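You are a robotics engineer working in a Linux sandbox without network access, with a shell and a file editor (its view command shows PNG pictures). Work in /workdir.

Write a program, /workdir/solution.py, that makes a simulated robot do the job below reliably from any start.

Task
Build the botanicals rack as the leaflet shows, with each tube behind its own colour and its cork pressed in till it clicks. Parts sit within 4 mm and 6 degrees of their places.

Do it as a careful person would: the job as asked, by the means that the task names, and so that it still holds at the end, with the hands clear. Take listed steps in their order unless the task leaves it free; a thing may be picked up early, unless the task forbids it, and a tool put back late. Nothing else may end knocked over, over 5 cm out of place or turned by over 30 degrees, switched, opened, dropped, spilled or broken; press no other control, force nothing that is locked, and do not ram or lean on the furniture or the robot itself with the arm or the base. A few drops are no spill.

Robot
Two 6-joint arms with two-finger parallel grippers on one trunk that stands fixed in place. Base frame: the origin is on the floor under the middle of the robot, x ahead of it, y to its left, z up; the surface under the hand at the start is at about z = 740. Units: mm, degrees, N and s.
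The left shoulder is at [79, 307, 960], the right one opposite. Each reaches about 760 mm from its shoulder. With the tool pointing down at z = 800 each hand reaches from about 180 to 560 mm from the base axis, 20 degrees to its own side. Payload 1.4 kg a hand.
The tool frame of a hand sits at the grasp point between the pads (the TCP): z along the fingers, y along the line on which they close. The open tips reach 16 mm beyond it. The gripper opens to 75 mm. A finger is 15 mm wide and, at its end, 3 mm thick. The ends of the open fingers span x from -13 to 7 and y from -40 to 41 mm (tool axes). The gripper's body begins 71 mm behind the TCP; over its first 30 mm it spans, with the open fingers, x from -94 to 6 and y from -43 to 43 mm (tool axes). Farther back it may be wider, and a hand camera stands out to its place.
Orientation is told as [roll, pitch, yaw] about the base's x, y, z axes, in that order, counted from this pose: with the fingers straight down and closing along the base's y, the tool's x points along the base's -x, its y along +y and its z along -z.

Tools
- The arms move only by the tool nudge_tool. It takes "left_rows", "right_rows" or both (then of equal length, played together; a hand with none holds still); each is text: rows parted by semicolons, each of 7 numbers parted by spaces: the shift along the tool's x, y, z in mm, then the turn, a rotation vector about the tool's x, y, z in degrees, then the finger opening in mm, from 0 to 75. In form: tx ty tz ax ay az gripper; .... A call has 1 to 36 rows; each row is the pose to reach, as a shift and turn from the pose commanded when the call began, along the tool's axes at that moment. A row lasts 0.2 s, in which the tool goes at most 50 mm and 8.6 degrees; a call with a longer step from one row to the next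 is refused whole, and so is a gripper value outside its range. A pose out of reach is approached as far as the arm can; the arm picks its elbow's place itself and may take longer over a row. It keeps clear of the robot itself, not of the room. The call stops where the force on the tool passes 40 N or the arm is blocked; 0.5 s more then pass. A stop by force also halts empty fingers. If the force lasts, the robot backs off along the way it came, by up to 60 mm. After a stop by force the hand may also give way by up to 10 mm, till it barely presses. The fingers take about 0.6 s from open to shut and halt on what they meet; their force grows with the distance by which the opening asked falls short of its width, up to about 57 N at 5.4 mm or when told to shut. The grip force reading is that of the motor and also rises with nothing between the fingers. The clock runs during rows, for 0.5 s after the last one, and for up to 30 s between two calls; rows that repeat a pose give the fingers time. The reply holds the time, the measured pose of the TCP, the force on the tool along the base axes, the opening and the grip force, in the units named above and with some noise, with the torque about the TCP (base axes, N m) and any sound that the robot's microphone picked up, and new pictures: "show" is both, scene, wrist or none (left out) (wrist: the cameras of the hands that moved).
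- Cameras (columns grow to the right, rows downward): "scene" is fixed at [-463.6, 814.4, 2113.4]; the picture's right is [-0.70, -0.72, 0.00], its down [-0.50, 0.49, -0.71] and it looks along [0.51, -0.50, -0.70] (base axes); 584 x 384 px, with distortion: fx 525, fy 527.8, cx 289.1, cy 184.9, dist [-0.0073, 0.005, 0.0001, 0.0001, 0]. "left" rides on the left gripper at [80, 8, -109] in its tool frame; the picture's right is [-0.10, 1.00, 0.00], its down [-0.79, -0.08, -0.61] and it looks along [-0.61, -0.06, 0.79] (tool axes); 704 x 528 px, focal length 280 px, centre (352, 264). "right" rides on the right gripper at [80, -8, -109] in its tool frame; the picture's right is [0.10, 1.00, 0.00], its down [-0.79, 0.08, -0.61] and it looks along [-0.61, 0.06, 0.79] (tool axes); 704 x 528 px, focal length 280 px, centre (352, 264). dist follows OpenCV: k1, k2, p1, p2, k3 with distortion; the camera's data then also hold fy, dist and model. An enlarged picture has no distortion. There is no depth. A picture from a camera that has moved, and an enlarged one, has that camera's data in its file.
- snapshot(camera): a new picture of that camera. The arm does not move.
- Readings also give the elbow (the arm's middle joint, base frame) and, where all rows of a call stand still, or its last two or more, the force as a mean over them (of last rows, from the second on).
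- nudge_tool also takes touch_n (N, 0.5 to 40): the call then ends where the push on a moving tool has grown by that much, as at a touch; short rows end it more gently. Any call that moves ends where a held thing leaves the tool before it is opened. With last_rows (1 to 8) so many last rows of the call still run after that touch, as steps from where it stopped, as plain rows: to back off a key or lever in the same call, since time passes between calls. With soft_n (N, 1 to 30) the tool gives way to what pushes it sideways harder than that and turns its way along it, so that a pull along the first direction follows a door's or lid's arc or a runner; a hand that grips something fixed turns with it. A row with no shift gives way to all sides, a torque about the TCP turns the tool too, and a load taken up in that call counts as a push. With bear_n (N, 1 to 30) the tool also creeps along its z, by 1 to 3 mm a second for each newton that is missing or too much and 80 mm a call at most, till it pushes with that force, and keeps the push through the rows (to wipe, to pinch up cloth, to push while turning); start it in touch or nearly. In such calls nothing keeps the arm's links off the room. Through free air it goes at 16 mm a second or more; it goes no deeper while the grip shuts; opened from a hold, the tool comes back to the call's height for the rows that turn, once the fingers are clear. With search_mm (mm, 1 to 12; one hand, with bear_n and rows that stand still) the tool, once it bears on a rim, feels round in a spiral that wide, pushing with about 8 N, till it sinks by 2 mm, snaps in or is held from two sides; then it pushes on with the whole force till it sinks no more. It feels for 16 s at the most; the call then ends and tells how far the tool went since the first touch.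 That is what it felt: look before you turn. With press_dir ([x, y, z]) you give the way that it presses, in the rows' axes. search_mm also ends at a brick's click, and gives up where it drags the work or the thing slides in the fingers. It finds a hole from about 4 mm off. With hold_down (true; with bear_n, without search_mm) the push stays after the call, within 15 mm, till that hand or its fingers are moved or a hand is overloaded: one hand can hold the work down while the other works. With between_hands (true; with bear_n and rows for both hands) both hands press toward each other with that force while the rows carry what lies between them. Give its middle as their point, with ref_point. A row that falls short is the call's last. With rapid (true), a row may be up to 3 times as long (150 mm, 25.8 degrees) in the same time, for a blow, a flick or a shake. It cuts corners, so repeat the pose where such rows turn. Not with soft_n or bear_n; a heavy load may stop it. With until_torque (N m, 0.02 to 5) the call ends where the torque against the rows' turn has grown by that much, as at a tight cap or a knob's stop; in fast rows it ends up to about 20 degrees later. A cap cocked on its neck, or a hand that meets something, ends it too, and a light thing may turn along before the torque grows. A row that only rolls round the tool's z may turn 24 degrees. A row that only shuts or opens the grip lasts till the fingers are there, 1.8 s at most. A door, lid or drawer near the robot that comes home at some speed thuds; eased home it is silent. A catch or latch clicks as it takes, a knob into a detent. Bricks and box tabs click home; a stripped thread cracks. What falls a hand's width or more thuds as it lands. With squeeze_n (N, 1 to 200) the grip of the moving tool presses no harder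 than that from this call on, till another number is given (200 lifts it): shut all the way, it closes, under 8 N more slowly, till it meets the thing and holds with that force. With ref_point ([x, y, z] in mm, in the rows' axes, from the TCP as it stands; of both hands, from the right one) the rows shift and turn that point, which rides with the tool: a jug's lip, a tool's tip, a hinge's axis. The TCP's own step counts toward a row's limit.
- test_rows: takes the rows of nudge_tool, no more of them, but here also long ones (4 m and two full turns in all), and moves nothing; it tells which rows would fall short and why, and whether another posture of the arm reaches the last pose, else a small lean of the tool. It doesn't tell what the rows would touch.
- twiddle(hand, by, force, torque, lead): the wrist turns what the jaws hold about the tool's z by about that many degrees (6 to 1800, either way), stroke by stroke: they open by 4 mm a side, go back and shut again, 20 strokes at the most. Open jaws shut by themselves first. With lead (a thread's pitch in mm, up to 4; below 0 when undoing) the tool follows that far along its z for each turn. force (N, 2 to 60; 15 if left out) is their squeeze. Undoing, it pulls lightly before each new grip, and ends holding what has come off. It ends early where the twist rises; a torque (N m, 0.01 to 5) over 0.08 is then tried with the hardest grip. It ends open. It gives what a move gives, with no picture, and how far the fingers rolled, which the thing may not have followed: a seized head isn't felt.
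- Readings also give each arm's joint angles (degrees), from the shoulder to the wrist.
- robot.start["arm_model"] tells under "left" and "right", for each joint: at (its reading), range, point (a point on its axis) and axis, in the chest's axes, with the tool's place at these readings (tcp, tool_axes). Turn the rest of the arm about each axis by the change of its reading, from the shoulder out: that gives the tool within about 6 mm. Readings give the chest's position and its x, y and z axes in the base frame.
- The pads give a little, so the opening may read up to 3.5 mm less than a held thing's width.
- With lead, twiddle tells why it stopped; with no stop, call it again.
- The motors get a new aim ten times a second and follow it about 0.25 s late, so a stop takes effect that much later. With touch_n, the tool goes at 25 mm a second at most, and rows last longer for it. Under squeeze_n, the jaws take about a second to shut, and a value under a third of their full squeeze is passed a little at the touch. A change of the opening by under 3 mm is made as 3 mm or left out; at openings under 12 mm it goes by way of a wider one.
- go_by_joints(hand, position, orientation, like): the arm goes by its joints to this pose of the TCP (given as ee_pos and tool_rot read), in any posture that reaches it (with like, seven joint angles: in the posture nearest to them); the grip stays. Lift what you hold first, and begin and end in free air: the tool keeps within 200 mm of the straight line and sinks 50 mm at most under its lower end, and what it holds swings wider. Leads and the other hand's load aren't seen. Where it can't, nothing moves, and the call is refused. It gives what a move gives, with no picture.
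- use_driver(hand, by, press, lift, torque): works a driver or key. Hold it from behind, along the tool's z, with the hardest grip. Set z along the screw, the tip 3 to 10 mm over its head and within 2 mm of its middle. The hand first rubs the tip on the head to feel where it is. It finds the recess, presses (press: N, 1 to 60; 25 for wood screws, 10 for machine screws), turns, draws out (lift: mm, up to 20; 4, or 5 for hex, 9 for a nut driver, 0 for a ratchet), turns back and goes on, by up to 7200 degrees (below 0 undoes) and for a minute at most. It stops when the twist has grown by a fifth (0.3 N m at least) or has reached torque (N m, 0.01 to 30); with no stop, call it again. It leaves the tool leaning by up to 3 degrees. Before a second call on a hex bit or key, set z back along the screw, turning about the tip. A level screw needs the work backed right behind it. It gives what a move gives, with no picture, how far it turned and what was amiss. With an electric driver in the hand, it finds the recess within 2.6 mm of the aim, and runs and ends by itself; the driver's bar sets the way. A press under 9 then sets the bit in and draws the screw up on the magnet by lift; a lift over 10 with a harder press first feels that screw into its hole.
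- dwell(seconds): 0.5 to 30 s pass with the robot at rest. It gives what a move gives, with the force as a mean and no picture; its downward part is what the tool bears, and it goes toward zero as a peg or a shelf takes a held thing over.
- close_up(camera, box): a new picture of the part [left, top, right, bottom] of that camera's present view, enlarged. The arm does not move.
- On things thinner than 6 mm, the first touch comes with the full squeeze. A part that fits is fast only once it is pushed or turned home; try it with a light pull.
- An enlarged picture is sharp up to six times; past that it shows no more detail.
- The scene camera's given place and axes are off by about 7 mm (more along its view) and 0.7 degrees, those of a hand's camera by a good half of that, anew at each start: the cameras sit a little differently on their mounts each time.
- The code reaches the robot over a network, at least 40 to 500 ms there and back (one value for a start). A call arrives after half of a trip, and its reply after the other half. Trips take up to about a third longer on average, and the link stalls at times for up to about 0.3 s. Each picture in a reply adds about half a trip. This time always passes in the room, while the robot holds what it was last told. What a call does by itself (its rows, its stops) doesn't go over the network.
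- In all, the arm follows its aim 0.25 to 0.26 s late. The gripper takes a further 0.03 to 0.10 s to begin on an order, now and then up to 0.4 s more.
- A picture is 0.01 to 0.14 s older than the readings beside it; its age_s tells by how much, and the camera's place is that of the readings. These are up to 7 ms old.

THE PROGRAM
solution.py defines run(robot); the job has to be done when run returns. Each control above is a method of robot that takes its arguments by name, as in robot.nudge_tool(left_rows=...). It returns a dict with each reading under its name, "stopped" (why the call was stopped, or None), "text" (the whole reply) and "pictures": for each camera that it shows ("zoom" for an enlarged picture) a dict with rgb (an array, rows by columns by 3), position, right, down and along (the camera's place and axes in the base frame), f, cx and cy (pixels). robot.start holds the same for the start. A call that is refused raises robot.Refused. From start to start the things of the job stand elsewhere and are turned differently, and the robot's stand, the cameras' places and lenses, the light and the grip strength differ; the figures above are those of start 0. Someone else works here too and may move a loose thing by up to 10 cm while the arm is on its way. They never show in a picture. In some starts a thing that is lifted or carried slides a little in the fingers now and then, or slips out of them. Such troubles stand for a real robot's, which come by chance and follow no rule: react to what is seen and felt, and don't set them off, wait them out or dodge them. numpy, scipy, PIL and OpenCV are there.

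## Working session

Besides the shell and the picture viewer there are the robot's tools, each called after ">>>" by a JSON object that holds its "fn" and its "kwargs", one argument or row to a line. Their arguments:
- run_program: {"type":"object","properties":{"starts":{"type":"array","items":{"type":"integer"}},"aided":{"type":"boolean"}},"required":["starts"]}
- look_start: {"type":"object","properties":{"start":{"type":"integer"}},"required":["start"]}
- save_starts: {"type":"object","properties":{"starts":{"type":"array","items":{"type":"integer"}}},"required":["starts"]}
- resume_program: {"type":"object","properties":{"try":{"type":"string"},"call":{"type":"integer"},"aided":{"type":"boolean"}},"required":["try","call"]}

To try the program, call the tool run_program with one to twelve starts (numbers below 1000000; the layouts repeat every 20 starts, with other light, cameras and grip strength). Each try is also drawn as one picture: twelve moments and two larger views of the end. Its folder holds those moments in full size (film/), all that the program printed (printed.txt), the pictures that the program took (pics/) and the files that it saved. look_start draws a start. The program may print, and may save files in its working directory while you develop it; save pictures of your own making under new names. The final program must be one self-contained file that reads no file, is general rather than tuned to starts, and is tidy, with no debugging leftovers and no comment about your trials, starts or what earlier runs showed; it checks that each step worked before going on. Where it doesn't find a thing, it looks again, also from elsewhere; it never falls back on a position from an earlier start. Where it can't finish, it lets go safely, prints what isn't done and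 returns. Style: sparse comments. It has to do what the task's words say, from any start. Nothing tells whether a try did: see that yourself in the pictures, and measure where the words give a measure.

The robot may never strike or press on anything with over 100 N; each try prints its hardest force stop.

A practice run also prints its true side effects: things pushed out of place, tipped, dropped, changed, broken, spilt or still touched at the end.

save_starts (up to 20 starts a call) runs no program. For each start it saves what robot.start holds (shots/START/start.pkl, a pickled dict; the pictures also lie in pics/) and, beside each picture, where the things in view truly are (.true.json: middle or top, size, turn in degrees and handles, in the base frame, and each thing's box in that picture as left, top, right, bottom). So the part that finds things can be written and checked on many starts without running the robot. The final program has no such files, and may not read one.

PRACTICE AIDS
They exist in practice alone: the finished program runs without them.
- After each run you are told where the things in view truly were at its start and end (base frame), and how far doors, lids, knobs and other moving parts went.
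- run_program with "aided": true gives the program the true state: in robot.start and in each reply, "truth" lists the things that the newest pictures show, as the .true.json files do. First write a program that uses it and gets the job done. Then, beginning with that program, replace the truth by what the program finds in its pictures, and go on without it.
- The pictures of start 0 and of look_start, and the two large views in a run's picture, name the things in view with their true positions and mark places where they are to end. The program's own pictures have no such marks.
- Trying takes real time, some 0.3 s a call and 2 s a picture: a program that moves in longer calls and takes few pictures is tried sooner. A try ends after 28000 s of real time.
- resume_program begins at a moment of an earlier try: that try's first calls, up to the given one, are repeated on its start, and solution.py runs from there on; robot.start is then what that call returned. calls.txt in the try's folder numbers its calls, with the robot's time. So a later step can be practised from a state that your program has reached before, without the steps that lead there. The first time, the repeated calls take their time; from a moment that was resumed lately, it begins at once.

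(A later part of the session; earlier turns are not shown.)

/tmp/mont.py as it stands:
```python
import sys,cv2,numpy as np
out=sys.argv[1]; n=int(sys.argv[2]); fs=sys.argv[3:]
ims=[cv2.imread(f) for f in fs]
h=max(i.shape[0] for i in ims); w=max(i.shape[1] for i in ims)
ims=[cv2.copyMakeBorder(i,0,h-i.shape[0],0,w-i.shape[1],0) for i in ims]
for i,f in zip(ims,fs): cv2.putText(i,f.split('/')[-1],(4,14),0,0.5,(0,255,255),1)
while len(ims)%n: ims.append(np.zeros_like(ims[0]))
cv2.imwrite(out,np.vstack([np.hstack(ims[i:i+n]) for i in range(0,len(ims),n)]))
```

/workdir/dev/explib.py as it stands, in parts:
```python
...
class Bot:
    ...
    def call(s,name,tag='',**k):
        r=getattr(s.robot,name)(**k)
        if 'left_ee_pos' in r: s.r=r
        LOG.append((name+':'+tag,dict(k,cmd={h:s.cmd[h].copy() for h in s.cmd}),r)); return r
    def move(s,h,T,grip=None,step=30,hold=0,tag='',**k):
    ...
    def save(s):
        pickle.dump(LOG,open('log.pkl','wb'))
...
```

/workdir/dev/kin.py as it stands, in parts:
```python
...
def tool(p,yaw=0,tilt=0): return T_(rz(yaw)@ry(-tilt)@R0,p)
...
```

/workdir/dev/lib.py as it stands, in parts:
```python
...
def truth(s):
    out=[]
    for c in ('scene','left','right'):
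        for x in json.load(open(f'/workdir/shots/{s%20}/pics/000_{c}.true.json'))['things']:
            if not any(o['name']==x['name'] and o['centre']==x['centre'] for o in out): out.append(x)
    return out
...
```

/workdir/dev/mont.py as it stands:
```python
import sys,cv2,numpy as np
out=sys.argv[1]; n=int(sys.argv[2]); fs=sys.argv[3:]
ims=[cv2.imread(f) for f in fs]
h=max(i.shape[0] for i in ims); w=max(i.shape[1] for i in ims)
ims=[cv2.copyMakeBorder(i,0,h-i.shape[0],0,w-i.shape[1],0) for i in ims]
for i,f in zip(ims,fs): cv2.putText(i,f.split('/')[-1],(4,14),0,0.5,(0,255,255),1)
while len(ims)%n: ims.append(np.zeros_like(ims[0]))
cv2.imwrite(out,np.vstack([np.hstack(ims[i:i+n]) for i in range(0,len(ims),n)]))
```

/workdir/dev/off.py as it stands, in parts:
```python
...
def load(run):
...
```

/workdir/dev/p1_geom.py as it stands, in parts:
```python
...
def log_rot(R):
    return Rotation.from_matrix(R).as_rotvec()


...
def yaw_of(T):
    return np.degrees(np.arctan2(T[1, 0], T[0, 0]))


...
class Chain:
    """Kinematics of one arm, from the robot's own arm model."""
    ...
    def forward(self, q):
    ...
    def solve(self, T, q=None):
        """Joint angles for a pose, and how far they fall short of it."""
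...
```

```bash
cd /workdir; cat > /tmp/t13.py <<'E'
import sys,time; sys.path.insert(0,'/workdir/dev')
from lib import *
data=pickle.load(open('/workdir/dev/kdata.pkl','rb'))
def feats(K,q,tool,prevq,kinds):
    _,P,A=K.forward(q); p=tool[:3,3]
    J=np.vstack([A.T,np.cross(A,p-P).T*DEG])
    F=[];S=[]
    if 'off' in kinds: F.append(J); S+= [1,1,1,3,3,3]
    if 'gain' in kinds: F.append(J*(q-[0,20,90,60,90,0])/30); S+=[1]*6
    if 'world' in kinds:
        W=np.zeros((6,6)); W[:3,:3]=np.eye(3); W[3:,3:]=np.eye(3); W[3:,:3]=np.cross(np.eye(3),p-[400,0,740]).T*DEG
        F.append(W); S+=[.5,.5,.5,8,8,8]
    if 'toolt' in kinds:
        W=np.zeros((6,3)); W[3:]=tool[:3,:3]; F.append(W); S+=[8]*3
    if 'toolr' in kinds:
        W=np.zeros((6,3)); W[:3]=tool[:3,:3]; F.append(W); S+=[2]*3
    if 'rot' in kinds:
        W=J.copy(); W[3:]=0; F.append(W); S+=[3]*6
    if 'play' in kinds: F.append(J*np.sign(q-prevq)); S+=[.3]*6
    if 'grav' in kinds: F.append(J*(J[5]/3)); S+=[.5]*6
    return np.hstack(F),np.array(S)
W=np.array([.12,.12,.12,.5,.5,.5])
for kinds in (['off'],['off','world'],['off','toolt'],['off','world','toolt'],['off','gain'],['off','grav'],['off','play'],['off','play','world'],['off','gain','world','toolt'],['off','rot','world','toolt'],['off','play','world','toolt'],['off','gain','play','grav','world','toolt','toolr']):
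  out=[]
  for key in [(0,'left'),(0,'right'),(3,'left'),(3,'right'),(18,'left'),(18,'right'),(7,'left'),(7,'right'),(6,'left'),(6,'right')]:
    st=pickle.load(open(f'/workdir/shots/{key[0]}/start.pkl','rb'))
    K=Chain(st,key[1]); D=[d for d in data if d[:2]==key]; X=[];Y=[]; prev=D[0][2]
    for s,h,q,tool,true,*_ in D:
        y=np.r_[log_rot(true[:3,:3]@tool[:3,:3].T)/DEG,true[:3,3]-tool[:3,3]]
        F,S=feats(K,q,tool,prev,kinds); prev=q; X.append(F/W[:,None]); Y.append(y/W)
    X=np.array(X);Y=np.array(Y); ok=norm((Y-np.median(Y,0))*W,axis=1)<15; ok[0]=False; X=X[ok];Y=Y[ok]; res=[]
    for i in range(len(X)):
        A=np.vstack(np.delete(X,i,0)); y=np.concatenate(np.delete(Y,i,0))
        x=np.linalg.solve(A.T@A+np.diag(1/S**2),A.T@y); res.append((X[i]@x-Y[i])*W)
    res=np.array(res); out.append([np.median(norm(res[:,:3],axis=1)),np.median(norm(res[:,3:],axis=1))])
    if len(kinds)==7: print(key,len(X),x.round(1))
  print(kinds); print('   ',np.array(out).T[0],np.array(out).T[1])
E
python3 /tmp/t13.py
```

```text
['off']
    [0.39 0.66 0.27 0.34 0.31 0.24 0.53 0.32 0.36 0.48] [2.15 5.9  2.35 3.69 2.04 2.44 2.99 1.55 1.82 2.31]
['off', 'world']
    [0.27 0.37 0.23 0.22 0.33 0.25 0.41 0.16 0.32 0.4 ] [1.63 1.85 1.71 1.53 1.99 1.41 1.38 1.06 1.21 2.1 ]
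['off', 'toolt']
    [0.38 0.71 0.27 0.33 0.32 0.23 0.53 0.31 0.34 0.46] [2.5  5.85 2.26 3.89 1.7  2.44 2.62 1.57 1.35 2.55]
['off', 'world', 'toolt']
    [0.26 0.38 0.23 0.22 0.3  0.26 0.42 0.17 0.3  0.43] [1.77 1.71 1.3  1.26 1.92 1.56 1.53 1.   1.1  1.94]
['off', 'gain']
    [0.37 0.73 0.35 0.47 0.37 0.35 0.43 0.33 0.37 0.42] [2.28 3.13 1.84 3.49 1.66 1.86 2.23 1.09 1.72 2.05]
['off', 'grav']
    [0.34 0.68 0.28 0.38 0.38 0.31 0.37 0.32 0.34 0.44] [2.54 4.26 2.29 3.3  1.95 2.29 2.02 1.36 1.94 2.39]
['off', 'play']
    [0.37 0.68 0.32 0.38 0.33 0.27 0.56 0.29 0.36 0.49] [1.93 5.7  1.66 3.96 1.84 2.2  2.79 1.06 1.79 2.45]
['off', 'play', 'world']
    [0.25 0.29 0.22 0.21 0.34 0.28 0.44 0.16 0.26 0.38] [1.28 1.7  1.51 1.24 1.35 1.11 1.22 0.65 0.96 1.89]
['off', 'gain', 'world', 'toolt']
    [0.35 0.33 0.26 0.26 0.32 0.26 0.36 0.16 0.26 0.42] [1.63 1.85 1.33 1.07 1.77 1.65 1.48 0.55 1.19 1.82]
['off', 'rot', 'world', 'toolt']
    [0.27 0.35 0.24 0.2  0.38 0.26 0.42 0.18 0.32 0.42] [1.68 1.52 1.1  1.12 1.58 1.41 1.36 0.66 1.12 2.24]
['off', 'play', 'world', 'toolt']
    [0.24 0.29 0.23 0.2  0.31 0.24 0.47 0.15 0.27 0.39] [1.66 1.83 1.25 1.14 1.57 1.19 1.3  0.61 0.95 2.05]
(0, 'left') 19 [-0.6 -0.   0.8  0.1  0.8 -0.9  0.3  0.5 -0.6 -0.8 -0.6  0.1  0.6 -0.5  0.2  4.  -6.6  3.2  2.2 -0.   6.   0.4 -0.9  0.  -0.2  0.1  0.1  0.  -0.1 -0.   0.   0.7 -0.6
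  0.3 -0.5  0. ]
(0, 'right') 19 [ 0.4  0.  -1.2 -2.5  0.8  1.1  0.3  0.7  0.3 -0.2  0.   0.   0.1 -1.4 -0.  -9.9 -2.8 -1.2 -0.4  0.3 -2.8 -0.1 -0.3  0.9 -0.1  0.  -0.  -0.  -0.1 -0.   0.  -0.  -0.4
  0.4 -0.1  0. ]
(3, 'left') 18 [-0.6  1.7  0.1  0.8  0.3 -2.1  0.2  0.1 -0.1 -0.   0.2 -0.  -0.  -0.9  0.1  6.3 -5.1 11.5  2.6  1.5  1.4  0.1 -0.1  0.6 -0.1  0.   0.1  0.  -0.  -0.   0.   0.2 -0.1
 -0.4 -0.3 -0. ]
(3, 'right') 19 [-0.5  0.7  0.6  1.2 -2.4  3.3 -0.   0.3 -0.   0.2 -0.3  0.  -0.6 -0.6  0.3 10.9 -8.4  3.2 -0.   0.6 -1.5  0.  -0.5  1.4 -0.1  0.   0.   0.  -0.  -0.1  0.   0.1 -0.3
 -0.5 -0.   0. ]
(18, 'left') 19 [ 0.5  2.  -0.3 -1.3  1.4 -0.2 -0.1  0.4  0.8  0.7  0.  -0.  -0.1 -0.2 -0.1 -5.7  2.6 10.5 -0.8  0.6 -4.8  0.2  0.   0.3 -0.1 -0.1 -0.1 -0.1 -0.  -0.1  0.  -0.2  0.3
 -0.6  0.1  0. ]
(18, 'right') 19 [-0.6  0.8  0.4  0.2 -0.6 -0.9 -0.   0.   0.2  0.4 -0.1 -0.  -0.4 -0.1 -0.1  3.   1.1  4.1 -1.5 -0.8 -3.4 -0.4 -0.1 -0.2 -0.1 -0.   0.1  0.  -0.1  0.   0.  -0.  -0.1
 -0.4  0.2 -0. ]
(7, 'left') 19 [ 0.1  1.2 -1.6 -0.2  1.5 -0.2  0.2  0.7  0.3  0.1 -0.   0.  -0.5 -1.1  0.  -1.  -1.   3.1  0.2 -0.5 -0.6 -0.2  0.4 -0.5 -0.1  0.   0.1  0.1 -0.1 -0.   0.   0.3 -0.6
  0.2 -0.3  0. ]
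(7, 'right') 19 [-0.5  0.9 -0.3  1.8  0.2 -0.9  0.  -0.2 -0.1 -0.3 -0.1 -0.1  0.1 -1.3 -0.1  6.6  2.7  1.4 -0.6 -0.  -2.3  0.1 -0.  -0.5 -0.1  0.   0.   0.  -0.1  0.   0.  -0.2  0.2
  0.  -0.   0. ]
(6, 'left') 19 [-0.4 -1.1  1.2  1.5 -0.8 -1.   0.2  0.1 -0.1 -0.2 -0.1  0.1 -0.2 -1.1 -0.1  9.1  1.3 -4.3  1.6  0.4  1.1 -0.2 -0.1  0.6 -0.1  0.   0.   0.  -0.  -0.1  0.  -0.1  0.5
 -0.6 -0.2 -0. ]
(6, 'right') 18 [-0.6  2.8 -1.8  3.4  0.4 -0.1 -0.3 -0.1  0.7  0.9 -0.3 -0.2  0.3 -1.2 -0.1  0.2 -0.3  0.7 -4.9  0.3 -7.  -0.6  0.3  0.3 -0.1 -0.   0.   0.   0.  -0.   0.  -0.6  0.7
 -1.7  0.3 -0. ]
['off', 'gain', 'play', 'grav', 'world', 'toolt', 'toolr']
    [0.3  0.31 0.24 0.24 0.3  0.3  0.44 0.13 0.2  0.49] [1.38 1.81 1.42 1.07 1.51 1.43 1.58 0.58 1.05 2.11]
```

```bash
cd /workdir; cat > /tmp/t14.py <<'E'
import sys,time; sys.path.insert(0,'/workdir/dev')
from lib import *
data=pickle.load(open('/workdir/dev/kdata.pkl','rb'))
for d in data:
    if d[0]==2: print(d[1],d[8][:3,3],round(yaw_of(d[8]),1),d[3][:3,3])
E
python3 /tmp/t14.py; tail -c 1500 runs/006_start2/printed.txt; ls runs/006_start2; python3 - <<'E'
import sys; sys.path.insert(0,'/workdir/dev')
from lib import *
for t in truth(2): print(t)
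E
```

```text
left [482.18   2.89 752.79] 70.1 [400.02   2.81 929.37]
left [486.75   8.02 750.51] 70.7 [404.06  94.21 960.49]
left [481.56   7.12 751.45] 70.6 [352.71 111.67 923.35]
left [481.01   6.54 750.23] 70.5 [407.05  34.74 894.65]
left [488.59   8.89 747.33] 70.9 [437.34  37.07 910.49]
left [487.4    8.88 756.94] 70.6 [432.37  91.42 971.01]
left [486.74  12.63 759.41] 70.9 [348.04 174.24 929.1 ]
left [487.52   7.41 751.8 ] 70.3 [477.49  64.41 960.98]
left [483.73   5.92 748.04] 70.5 [436.5   58.14 927.27]
left [487.05  11.98 754.7 ] 70.8 [377.79 134.48 930.87]
left [482.1    7.92 753.13] 70.3 [443.1   45.64 904.04]
left [486.44  10.06 757.18] 70.4 [438.83  70.22 952.99]
left [489.39  16.13 755.39] 70.5 [428.71 172.71 944.14]
left [482.36   3.09 758.04] 70.4 [367.17  98.57 960.65]
left [483.62   5.59 751.43] 70.5 [412.     9.34 927.4 ]
left [488.86  11.7  746.82] 71.2 [436.07  10.02 870.31]
left [485.45  10.03 756.7 ] 70.6 [384.09 115.5  923.07]
left [489.97  10.82 749.61] 70.9 [434.25 102.43 972.34]
left [484.53   7.15 749.9 ] 70.4 [451.6   48.02 922.65]
left [481.29  -0.81 758.15] 70.4 [344.7   23.85 977.17]
right [489.82  58.05 757.91] 71.5 [381.9  -16.95 959.28]
right [496.69  45.57 758.68] 71.1 [ 413.33 -122.18  947.22]
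right [492.64  58.1  753.14] 71.4 [428.95  11.72 959.84]
right [495.5   49.4  754.68] 71.4 [412.76 -75.62 945.11]
right [496.72  50.24 755.87] 71.3 [421.74 -77.56 964.14]
right [496.46  44.14 758.35] 71.0 [ 461.42 -122.22  940.64]
right [476.57  64.08 755.35] 71.1 [373.04  96.52 929.58]
right [493.04  51.76 758.85] 71.2 [418.93 -36.38 959.96]
right [502.39  50.72 750.09] 71.2 [470.27 -28.1  925.74]
right [503.68  56.41 753.38] 71.1 [445.35  18.19 957.73]
right [497.3   52.63 751.69] 71.0 [460.76  -3.15 934.96]
right [489.48  51.17 754.3 ] 71.6 [367.16 -66.5  917.  ]
right [491.25  55.41 760.48] 71.5 [386.76 -54.28 939.23]
right [501.43  52.08 751.97] 71.3 [443.11 -42.88 958.63]
right [492.92  47.76 753.52] 71.4 [412.28 -84.55 919.16]
right [497.36  41.54 757.16] 71.1 [ 449.94 -113.27  964.61]
right [490.52  51.07 763.43] 70.9 [416.16 -47.71 944.25]
right [489.21  59.07 760.1 ] 71.3 [410.16 -35.07 963.98]
right [489.21  50.81 753.57] 71.6 [380.45 -86.48 935.06]
right [497.58  47.59 760.87] 71.0 [ 407.35 -106.6   967.81]
 2.2, 1.0] w 49.9 None
right 6 [371.6  98.4 937.1] err [ 1.7 -1.5 -7.7] [ 0.8 -1.5 -1.2] F [-1.5, -2.2, -0.5] w 29.9 None
right 7 [418.5 -34.7 965.4] err [ 0.4 -1.5 -5.6] [ 2.1 -0.2 -1. ] F [-2.6, 0.8, -0.1] w 14.0 None
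right 8 [468.6 -25.  927.3] err [ 1.8 -3.  -1.7] [ 1.6 -1.2 -0.8] F [-5.4, -4.0, -1.8] w 75.0 None
right 9 [445.8  20.  964.5] err [-0.3 -2.  -7.1] [ 1.7 -0.7 -1. ] F [-1.2, -0.1, -1.0] w 49.9 None
right 10 [461.4  -2.  942.2] err [-0.4 -1.  -7.6] [ 1.4 -0.9 -1.2] F [-2.1, -1.9, -1.7] w 29.9 None
right 11 [368.5 -62.9 926.1] err [-1.2 -3.6 -9.2] [ 2.2 -0.5 -0.5] F [-0.7, -0.8, -0.7] w 14.0 None
right 12 [386.8 -52.4 946.4] err [ 0.  -1.8 -7.3] [ 1.3 -0.9 -1.1] F [3.5, 1.8, 1.0] w 75.0 None
right 13 [441.9 -39.6 960.9] err [ 0.9 -3.2 -2.3] [ 2.4  0.7 -0.4] F [1.2, 0.4, 1.5] w 49.9 None
right 14 [412.6 -84.5 925.4] err [ 0.  -0.1 -6.6] [ 1.6 -0.8 -1. ] F [0.4, 0.8, 0.1] w 29.9 None
right 15 [ 449.2 -113.5  969.2] err [ 0.7  0.4 -4.6] [ 1.6  0.6 -1.2] F [0.3, 1.0, 0.1] w 14.0 None
right 16 [414.6 -44.  953. ] err [ 1.6 -3.4 -8.8] [ 1.5  0.2 -1.4] F [0.5, 1.0, 0.7] w 74.8 None
right 17 [410.3 -33.5 969. ] err [ 0.1 -1.4 -4.9] [ 0.4 -2.  -0.6] F [-0.7, -1.6, -1.3] w 49.7 None
right 18 [378.7 -84.6 940. ] err [ 1.6 -1.7 -5.1] [2.5 0.5 0.1] F [0.1, -0.6, -1.2] w 29.7 None
right 19 [ 407.3 -106.8  973.1] err [ 0.2  0.5 -5.5] [ 1.4 -0.6 -1.4] F [-0.7, 0.8, 0.5] w 13.8 None
right  [ 260. -420. 1000.] err [ 2.   2.  -1.8] [ 1.1 -1.9 -0.8] F [-2.9, 1.6, -1.4] w 75.0 None
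calls.txt
film
film.png
log.pkl
pics
printed.txt
solution.py
{'name': 'slate rack base', 'centre': [478.0, 29.0, 752.0], 'size': [320.0, 100.0, 24.0], 'yaw': 71.0, 'tilt': 0, 'foot_top_z': [740.0, 764.0], 'box': [218, 179, 307, 241]}
{'name': 'rack side', 'centre': [315.0, 246.0, 786.0], 'size': [14.0, 50.0, 92.0], 'yaw': -109.0, 'tilt': 0, 'foot_top_z': [740.0, 832.0], 'box': [269, 245, 283, 275]}
{'name': 'rack side', 'centre': [361.0, 323.0, 786.0], 'size': [14.0, 50.0, 92.0], 'yaw': -79.0, 'tilt': 0, 'foot_top_z': [740.0, 832.0], 'box': [241, 258, 260, 285]}
{'name': 'holed rail', 'centre': [322.0, -136.0, 746.0], 'size': [320.0, 50.0, 12.0], 'yaw': -93.0, 'tilt': 0, 'foot_top_z': [740.0, 752.0], 'box': [296, 179, 333, 225]}
{'name': 'juniper tube', 'centre': [546.0, -268.0, 807.0], 'size': [25.0, 25.0, 125.0], 'yaw': -109.0, 'tilt': 0, 'foot_top_z': [745.0, 870.0], 'box': [282, 131, 288, 147]}
{'name': 'coriander tube', 'centre': [507.0, -197.0, 807.0], 'size': [25.0, 25.0, 125.0], 'yaw': -109.0, 'tilt': 0, 'foot_top_z': [745.0, 870.0], 'box': [282, 146, 289, 161]}
{'name': 'pink pepper tube', 'centre': [527.0, -320.0, 807.0], 'size': [25.0, 25.0, 125.0], 'yaw': -109.0, 'tilt': 0, 'foot_top_z': [745.0, 870.0]}
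{'name': 'lemon peel tube', 'centre': [471.0, -300.0, 807.0], 'size': [25.0, 25.0, 125.0], 'yaw': -109.0, 'tilt': 0, 'foot_top_z': [745.0, 870.0]}
{'name': 'cardamom tube', 'centre': [489.0, -248.0, 807.0], 'size': [25.0, 25.0, 125.0], 'yaw': -109.0, 'tilt': 0, 'foot_top_z': [745.0, 870.0]}
{'name': 'pestle', 'centre': [564.0, -217.0, 813.0], 'size': [26.0, 25.0, 137.0], 'yaw': -109.0, 'tilt': 0, 'foot_top_z': [745.0, 882.0], 'box': [271, 134, 278, 161]}
{'name': 'cork', 'centre': [435.0, 241.0, 753.0], 'size': [27.0, 26.0, 26.0], 'yaw': -91.0, 'tilt': 0, 'foot_top_z': [740.0, 766.0], 'box': [239, 246, 247, 257]}
{'name': 'cork', 'centre': [445.0, 298.0, 753.0], 'size': [27.0, 26.0, 26.0], 'yaw': -75.0, 'tilt': 0, 'foot_top_z': [740.0, 766.0], 'box': [226, 257, 236, 268]}
{'name': 'cork', 'centre': [459.0, 423.0, 753.0], 'size': [27.0, 26.0, 26.0], 'yaw': 177.0, 'tilt': 0, 'foot_top_z': [740.0, 766.0], 'box': [199, 284, 209, 296]}
{'name': 'cork', 'centre': [575.0, 306.0, 753.0], 'size': [27.0, 26.0, 26.0], 'yaw': -56.0, 'tilt': 0, 'foot_top_z': [740.0, 766.0], 'box': [190, 245, 199, 256]}
{'name': 'cork', 'centre': [522.0, 286.0, 753.0], 'size': [27.0, 26.0, 26.0], 'yaw': -110.0, 'tilt': 0, 'foot_top_z': [740.0, 766.0], 'box': [207, 247, 216, 257]}
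{'name': 'curing dish', 'centre': [372.0, -735.0, 758.0], 'size': [184.0, 118.0, 36.0], 'yaw': -90.0, 'tilt': 0, 'foot_top_z': [740.0, 776.0], 'box': [349, 95, 389, 127]}
```

```bash
cd /workdir; P=runs/005_start1/pics; python3 dev/mont.py /tmp/m.png 2 $P/002_zoom.png $P/005_zoom.png $P/010_zoom.png $P/014_zoom.png; python3 dev/mont.py /tmp/m2.png 2 $P/016_zoom.png $P/018_zoom.png $P/021_zoom.png $P/011_left.png
```

```text
(no output)
```

View /tmp/m.png

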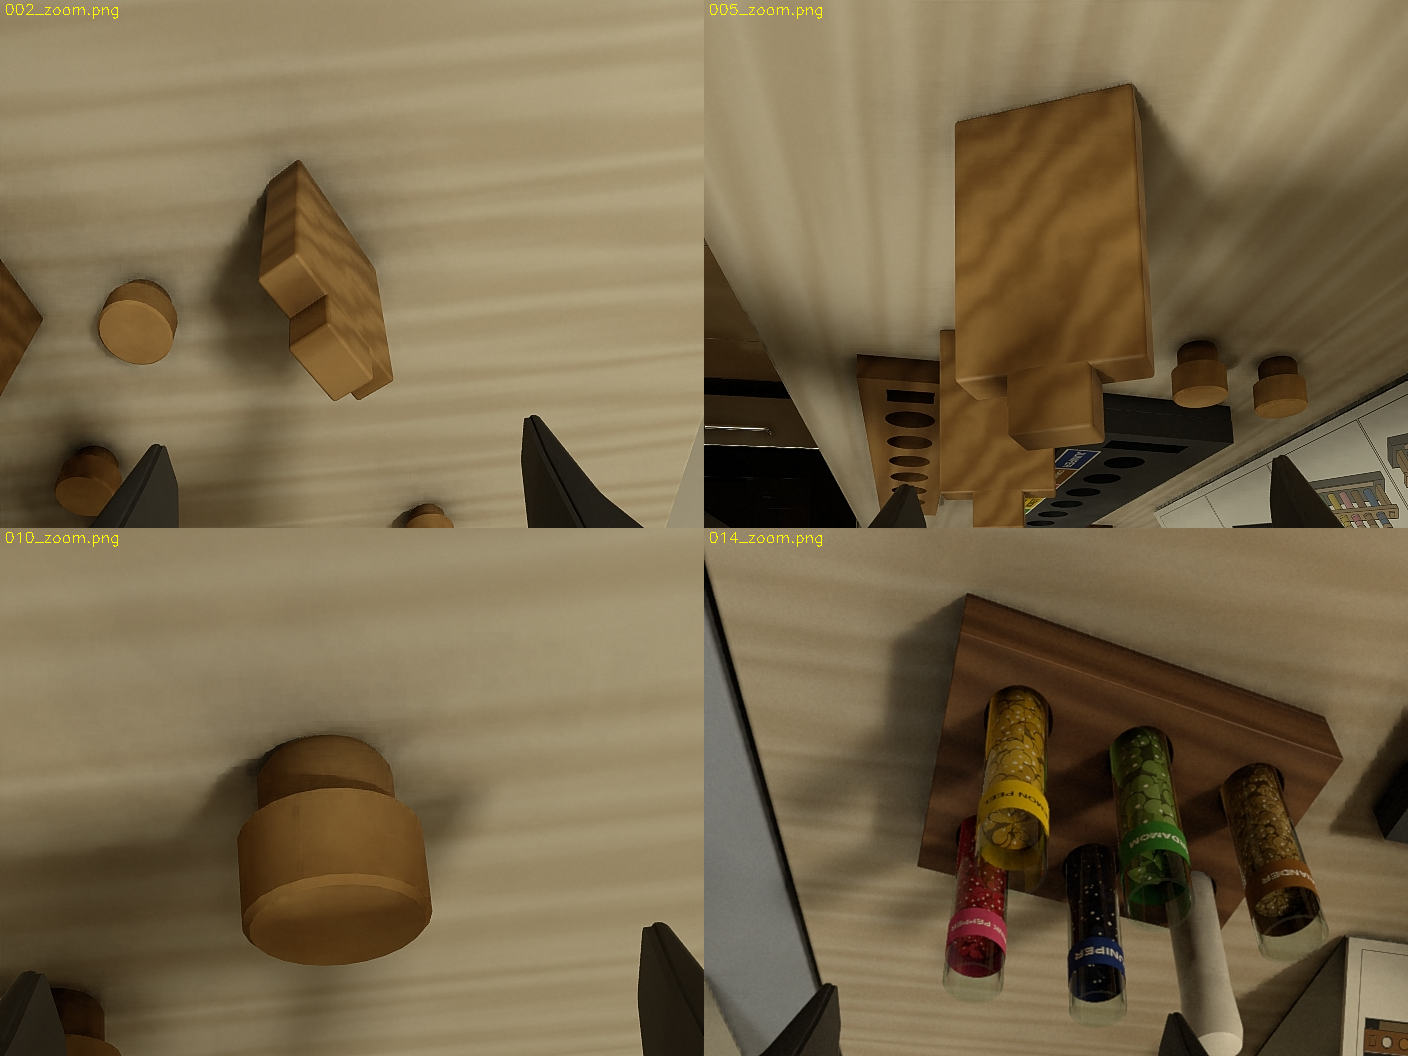

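View /tmp/m2.png

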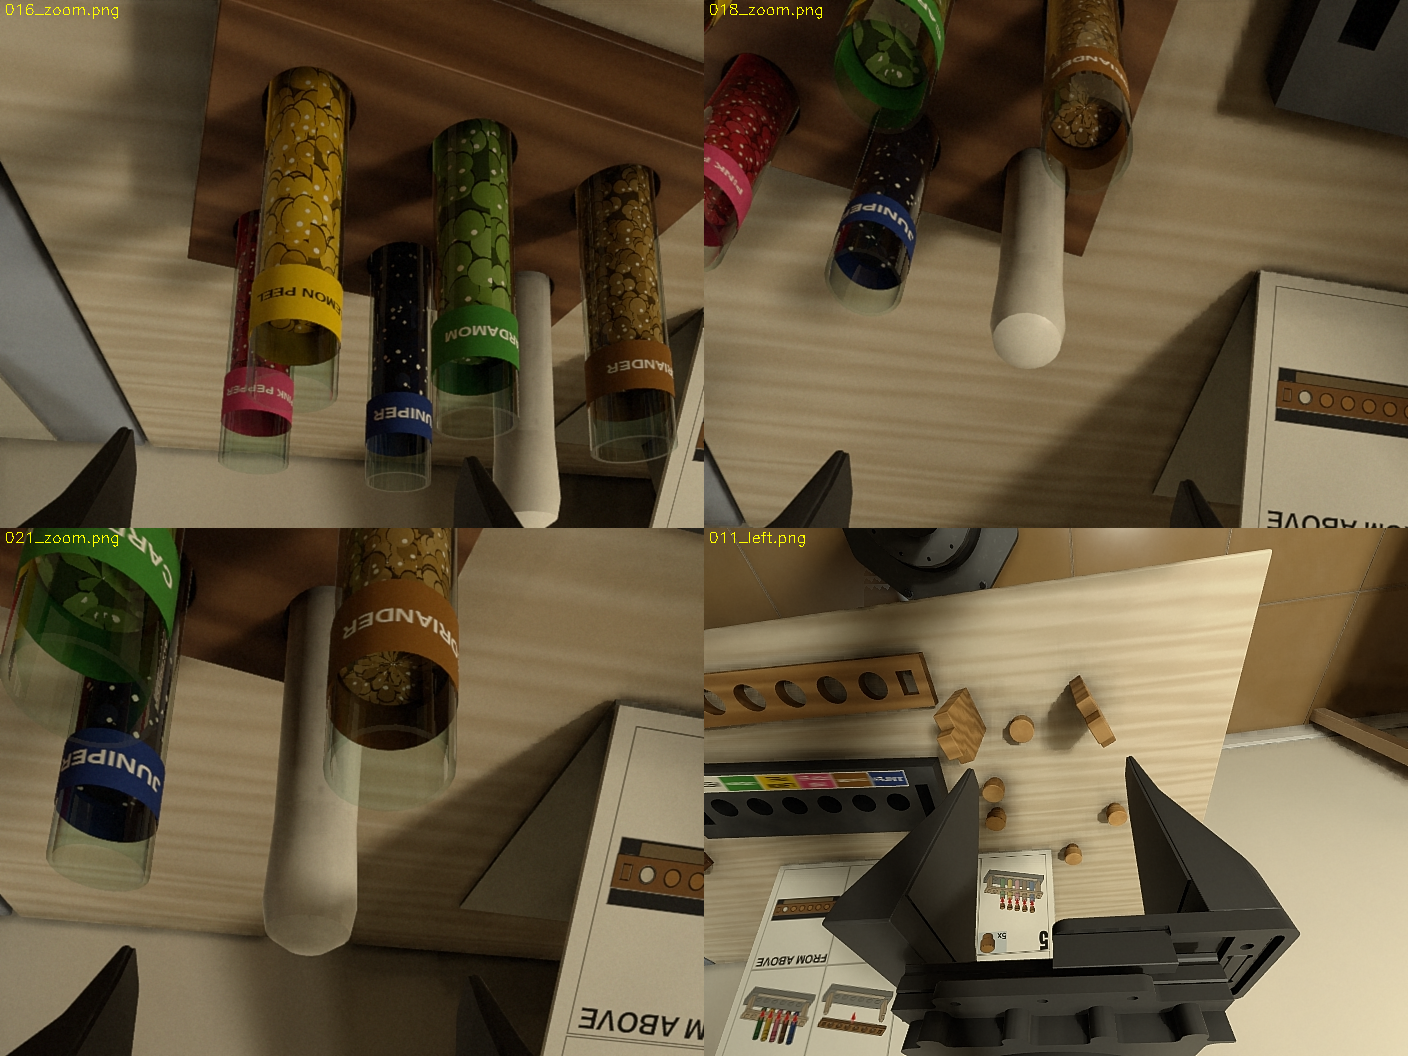

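```bash
cd /workdir; sed -i '/print(h,tag/d' dev/explib.py; cat > dev/e4.py <<'E'
def run(robot):
    b=Bot(robot)
    for h,sg,P,yaw,tilt in (('left',1,[450,150,930],-20,20),('right',-1,[400,-150,960],10,0)):
        T=tool(P,yaw,tilt); b.move(h,T,hold=2,tag='go')
        for ax in (1,0,2):
            for d in [.5]*10+[-.5]*20+[.5]*10:
                T=T.copy(); T[ax,3]+=d; b.move(h,T,tag='s%d'%ax)
        for i in range(3): b.call('dwell',seconds=1)
        b.move(h,tool([260,sg*420,1000],0,0))
    b.save()
E
cat dev/kin.py dev/explib.py dev/e4.py > solution.py; cat dev/kin.py | head -50
```

```text
import numpy as np, cv2, pickle, time
from scipy.spatial.transform import Rotation as Rot
R0=np.diag([-1.,1,-1])
def rv(v): return cv2.Rodrigues(np.asarray(v,float).reshape(3,1))[0]
def logr(R): return Rot.from_matrix(R).as_rotvec()
def T_(R=None,p=(0,0,0)):
    T=np.eye(4); T[:3,3]=p
    if R is not None: T[:3,:3]=R
    return T
def inv(T): return T_(T[:3,:3].T,-T[:3,:3].T@T[:3,3])
def rpy(a): return Rot.from_euler('xyz',a,degrees=True).as_matrix()@R0
def to_rpy(R): return Rot.from_matrix(R@R0).as_euler('xyz',degrees=True)
def rz(d): return rv([0,0,np.radians(d)])
def ry(d): return rv([0,np.radians(d),0])
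def rx(d): return rv([np.radians(d),0,0])
def tool(p,yaw=0,tilt=0): return T_(rz(yaw)@ry(-tilt)@R0,p)
def ap(T,P): return np.asarray(P,float)@T[:3,:3].T+T[:3,3]
J=[0,1,3,4,5,6]
class Kin:
    def __init__(s,start,h):
        m=start['arm_model'][h]; c=np.array(start['chest position']); A=np.array(start['chest axes']).T
        s.at=np.array(m['at'])[J]; s.rng=np.array(m['range'])[J]
        s.pt=np.array(m['point'])[J]@A.T+c; s.ax=np.array(m['axis'])[J]@A.T
        s.ax/=np.linalg.norm(s.ax,axis=1)[:,None]
        u,_,vt=np.linalg.svd(A@np.array(m['tool_axes']).T)
        s.T0=T_(u@vt,A@m['tcp']+c)
    def fk(s,q,full=False):
        T=np.eye(4); P=[];A=[]
        for i in range(6):
            P.append(ap(T,s.pt[i])); A.append(T[:3,:3]@s.ax[i])
            R=rv(s.ax[i]*np.radians(q[i]-s.at[i])); T=T@T_(R,s.pt[i]-R@s.pt[i])
        T=T@s.T0
        return (T,np.array(P),np.array(A)) if full else T
    def ik(s,T,q=None):
        q=np.array(s.at if q is None else q,float)
        for _ in range(60):
            F,P,A=s.fk(q,True)
            e=np.r_[T[:3,3]-F[:3,3],200*logr(T[:3,:3]@F[:3,:3].T)]
            if np.linalg.norm(e)<.05: break
            Jm=np.vstack([np.cross(A,F[:3,3]-P).T,200*A.T])
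            d=np.degrees(np.linalg.solve(Jm.T@Jm+25*np.eye(6),Jm.T@e))
            q=np.clip(q+d*min(1,20/np.abs(d).max()),s.rng[:,0],s.rng[:,1])
        return q,np.linalg.norm(e)
def pose(r,h): return T_(rpy(r[h+'_tool_rot']),r[h+'_ee_pos'])
def cam_T(p):
    u,_,vt=np.linalg.svd(np.array([p['right'],p['down'],p['along']],float).T)
    return T_(u@vt,p['position'])
```

>>> {"fn": "run_program", "kwargs": {
  "starts": [0,3]
}}

```text
start 0: the program ran to its end; ended at 225 s after 250 calls; force stops 0; side effects: none; picture: runs/007_start0/film.png
truly, at the start (base frame, mm): slate rack base middle [469.0, -28.0, 752.0], turned -102.0 degrees; rack side middle [399.0, 212.0, 786.0], turned -101.0 degrees; rack side middle [338.0, 322.0, 786.0], turned -100.0 degrees; holed rail middle [324.0, -119.0, 746.0], turned 94.0 degrees; juniper tube middle [536.0, -380.0, 807.0], turned -111.0 degrees; coriander tube middle [499.0, -307.0, 807.0], turned -111.0 degrees; pink pepper tube middle [516.0, -431.0, 807.0], turned -111.0 degrees; lemon peel tube middle [460.0, -410.0, 807.0], turned -111.0 degrees; cardamom tube middle [479.0, -359.0, 807.0], turned -111.0 degrees; pestle middle [555.0, -328.0, 813.0], turned -111.0 degrees; cork middle [337.0, 188.0, 753.0], turned -62.0 degrees; cork middle [569.0, 173.0, 753.0], turned 175.0 degrees; cork middle [431.0, 274.0, 753.0], turned -100.0 degrees; cork middle [485.0, 176.0, 753.0], turned -85.0 degrees; cork middle [508.0, 226.0, 753.0], turned -76.0 degrees; curing dish middle [372.0, -785.0, 758.0], turned -90.0 degrees
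truly, at the end (base frame, mm): slate rack base middle [469.0, -28.0, 752.0], turned -102.0 degrees; rack side middle [399.0, 212.0, 786.0], turned -101.0 degrees; rack side middle [338.0, 322.0, 786.0], turned -100.0 degrees; holed rail middle [324.0, -119.0, 746.0], turned 94.0 degrees; juniper tube middle [536.0, -380.0, 807.0], turned -111.0 degrees; coriander tube middle [499.0, -307.0, 807.0], turned -111.0 degrees; pink pepper tube middle [516.0, -431.0, 807.0], turned -111.0 degrees; lemon peel tube middle [460.0, -410.0, 807.0], turned -111.0 degrees; cardamom tube middle [479.0, -359.0, 807.0], turned -111.0 degrees; pestle middle [555.0, -328.0, 813.0], turned -111.0 degrees; cork middle [337.0, 188.0, 753.0], turned -62.0 degrees; cork middle [569.0, 173.0, 753.0], turned 175.0 degrees; cork middle [431.0, 274.0, 753.0], turned -100.0 degrees; cork middle [485.0, 176.0, 753.0], turned -85.0 degrees; cork middle [508.0, 226.0, 753.0], turned -76.0 degrees; filling block middle [507.0, -369.0, 758.0], turned -111.0 degrees

start 3: the program ran to its end; ended at 248 s after 250 calls; force stops 0; side effects: none; picture: runs/007_start3/film.png
truly, at the start (base frame, mm): slate rack base middle [424.0, -121.0, 752.0], turned 89.0 degrees; rack side middle [235.0, 138.0, 786.0], turned -94.0 degrees; rack side middle [248.0, 189.0, 786.0], turned -95.0 degrees; holed rail middle [273.0, -135.0, 746.0], turned 71.0 degrees; juniper tube middle [479.0, -459.0, 807.0], turned -84.0 degrees; coriander tube middle [414.0, -410.0, 807.0], turned -84.0 degrees; pink pepper tube middle [484.0, -514.0, 807.0], turned -84.0 degrees; lemon peel tube middle [424.0, -520.0, 807.0], turned -84.0 degrees; cardamom tube middle [419.0, -465.0, 807.0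], turned -84.0 degrees; pestle middle [473.0, -404.0, 813.0], turned -84.0 degrees; cork middle [301.0, 73.0, 753.0], turned -150.0 degrees; cork middle [358.0, 105.0, 753.0], turned -114.0 degrees; cork middle [322.0, 236.0, 753.0], turned -92.0 degrees; cork middle [531.0, 114.0, 753.0], turned -105.0 degrees; cork middle [425.0, 181.0, 753.0], turned -89.0 degrees; filling block middle [449.0, -462.0, 758.0], turned -84.0 degrees
truly, at the end (base frame, mm): slate rack base middle [424.0, -121.0, 752.0], turned 89.0 degrees; rack side middle [235.0, 138.0, 786.0], turned -94.0 degrees; rack side middle [248.0, 189.0, 786.0], turned -95.0 degrees; holed rail middle [273.0, -135.0, 746.0], turned 71.0 degrees; juniper tube middle [479.0, -459.0, 807.0], turned -84.0 degrees; coriander tube middle [414.0, -410.0, 807.0], turned -84.0 degrees; pink pepper tube middle [484.0, -514.0, 807.0], turned -84.0 degrees; lemon peel tube middle [424.0, -520.0, 807.0], turned -84.0 degrees; cardamom tube middle [419.0, -465.0, 807.0], turned -84.0 degrees; pestle middle [473.0, -404.0, 813.0], turned -84.0 degrees; cork middle [301.0, 73.0, 753.0], turned -150.0 degrees; cork middle [358.0, 105.0, 753.0], turned -114.0 degrees; cork middle [322.0, 236.0, 753.0], turned -92.0 degrees; cork middle [531.0, 114.0, 753.0], turned -105.0 degrees; cork middle [425.0, 181.0, 753.0], turned -89.0 degrees; filling block middle [449.0, -462.0, 758.0], turned -84.0 degrees
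```

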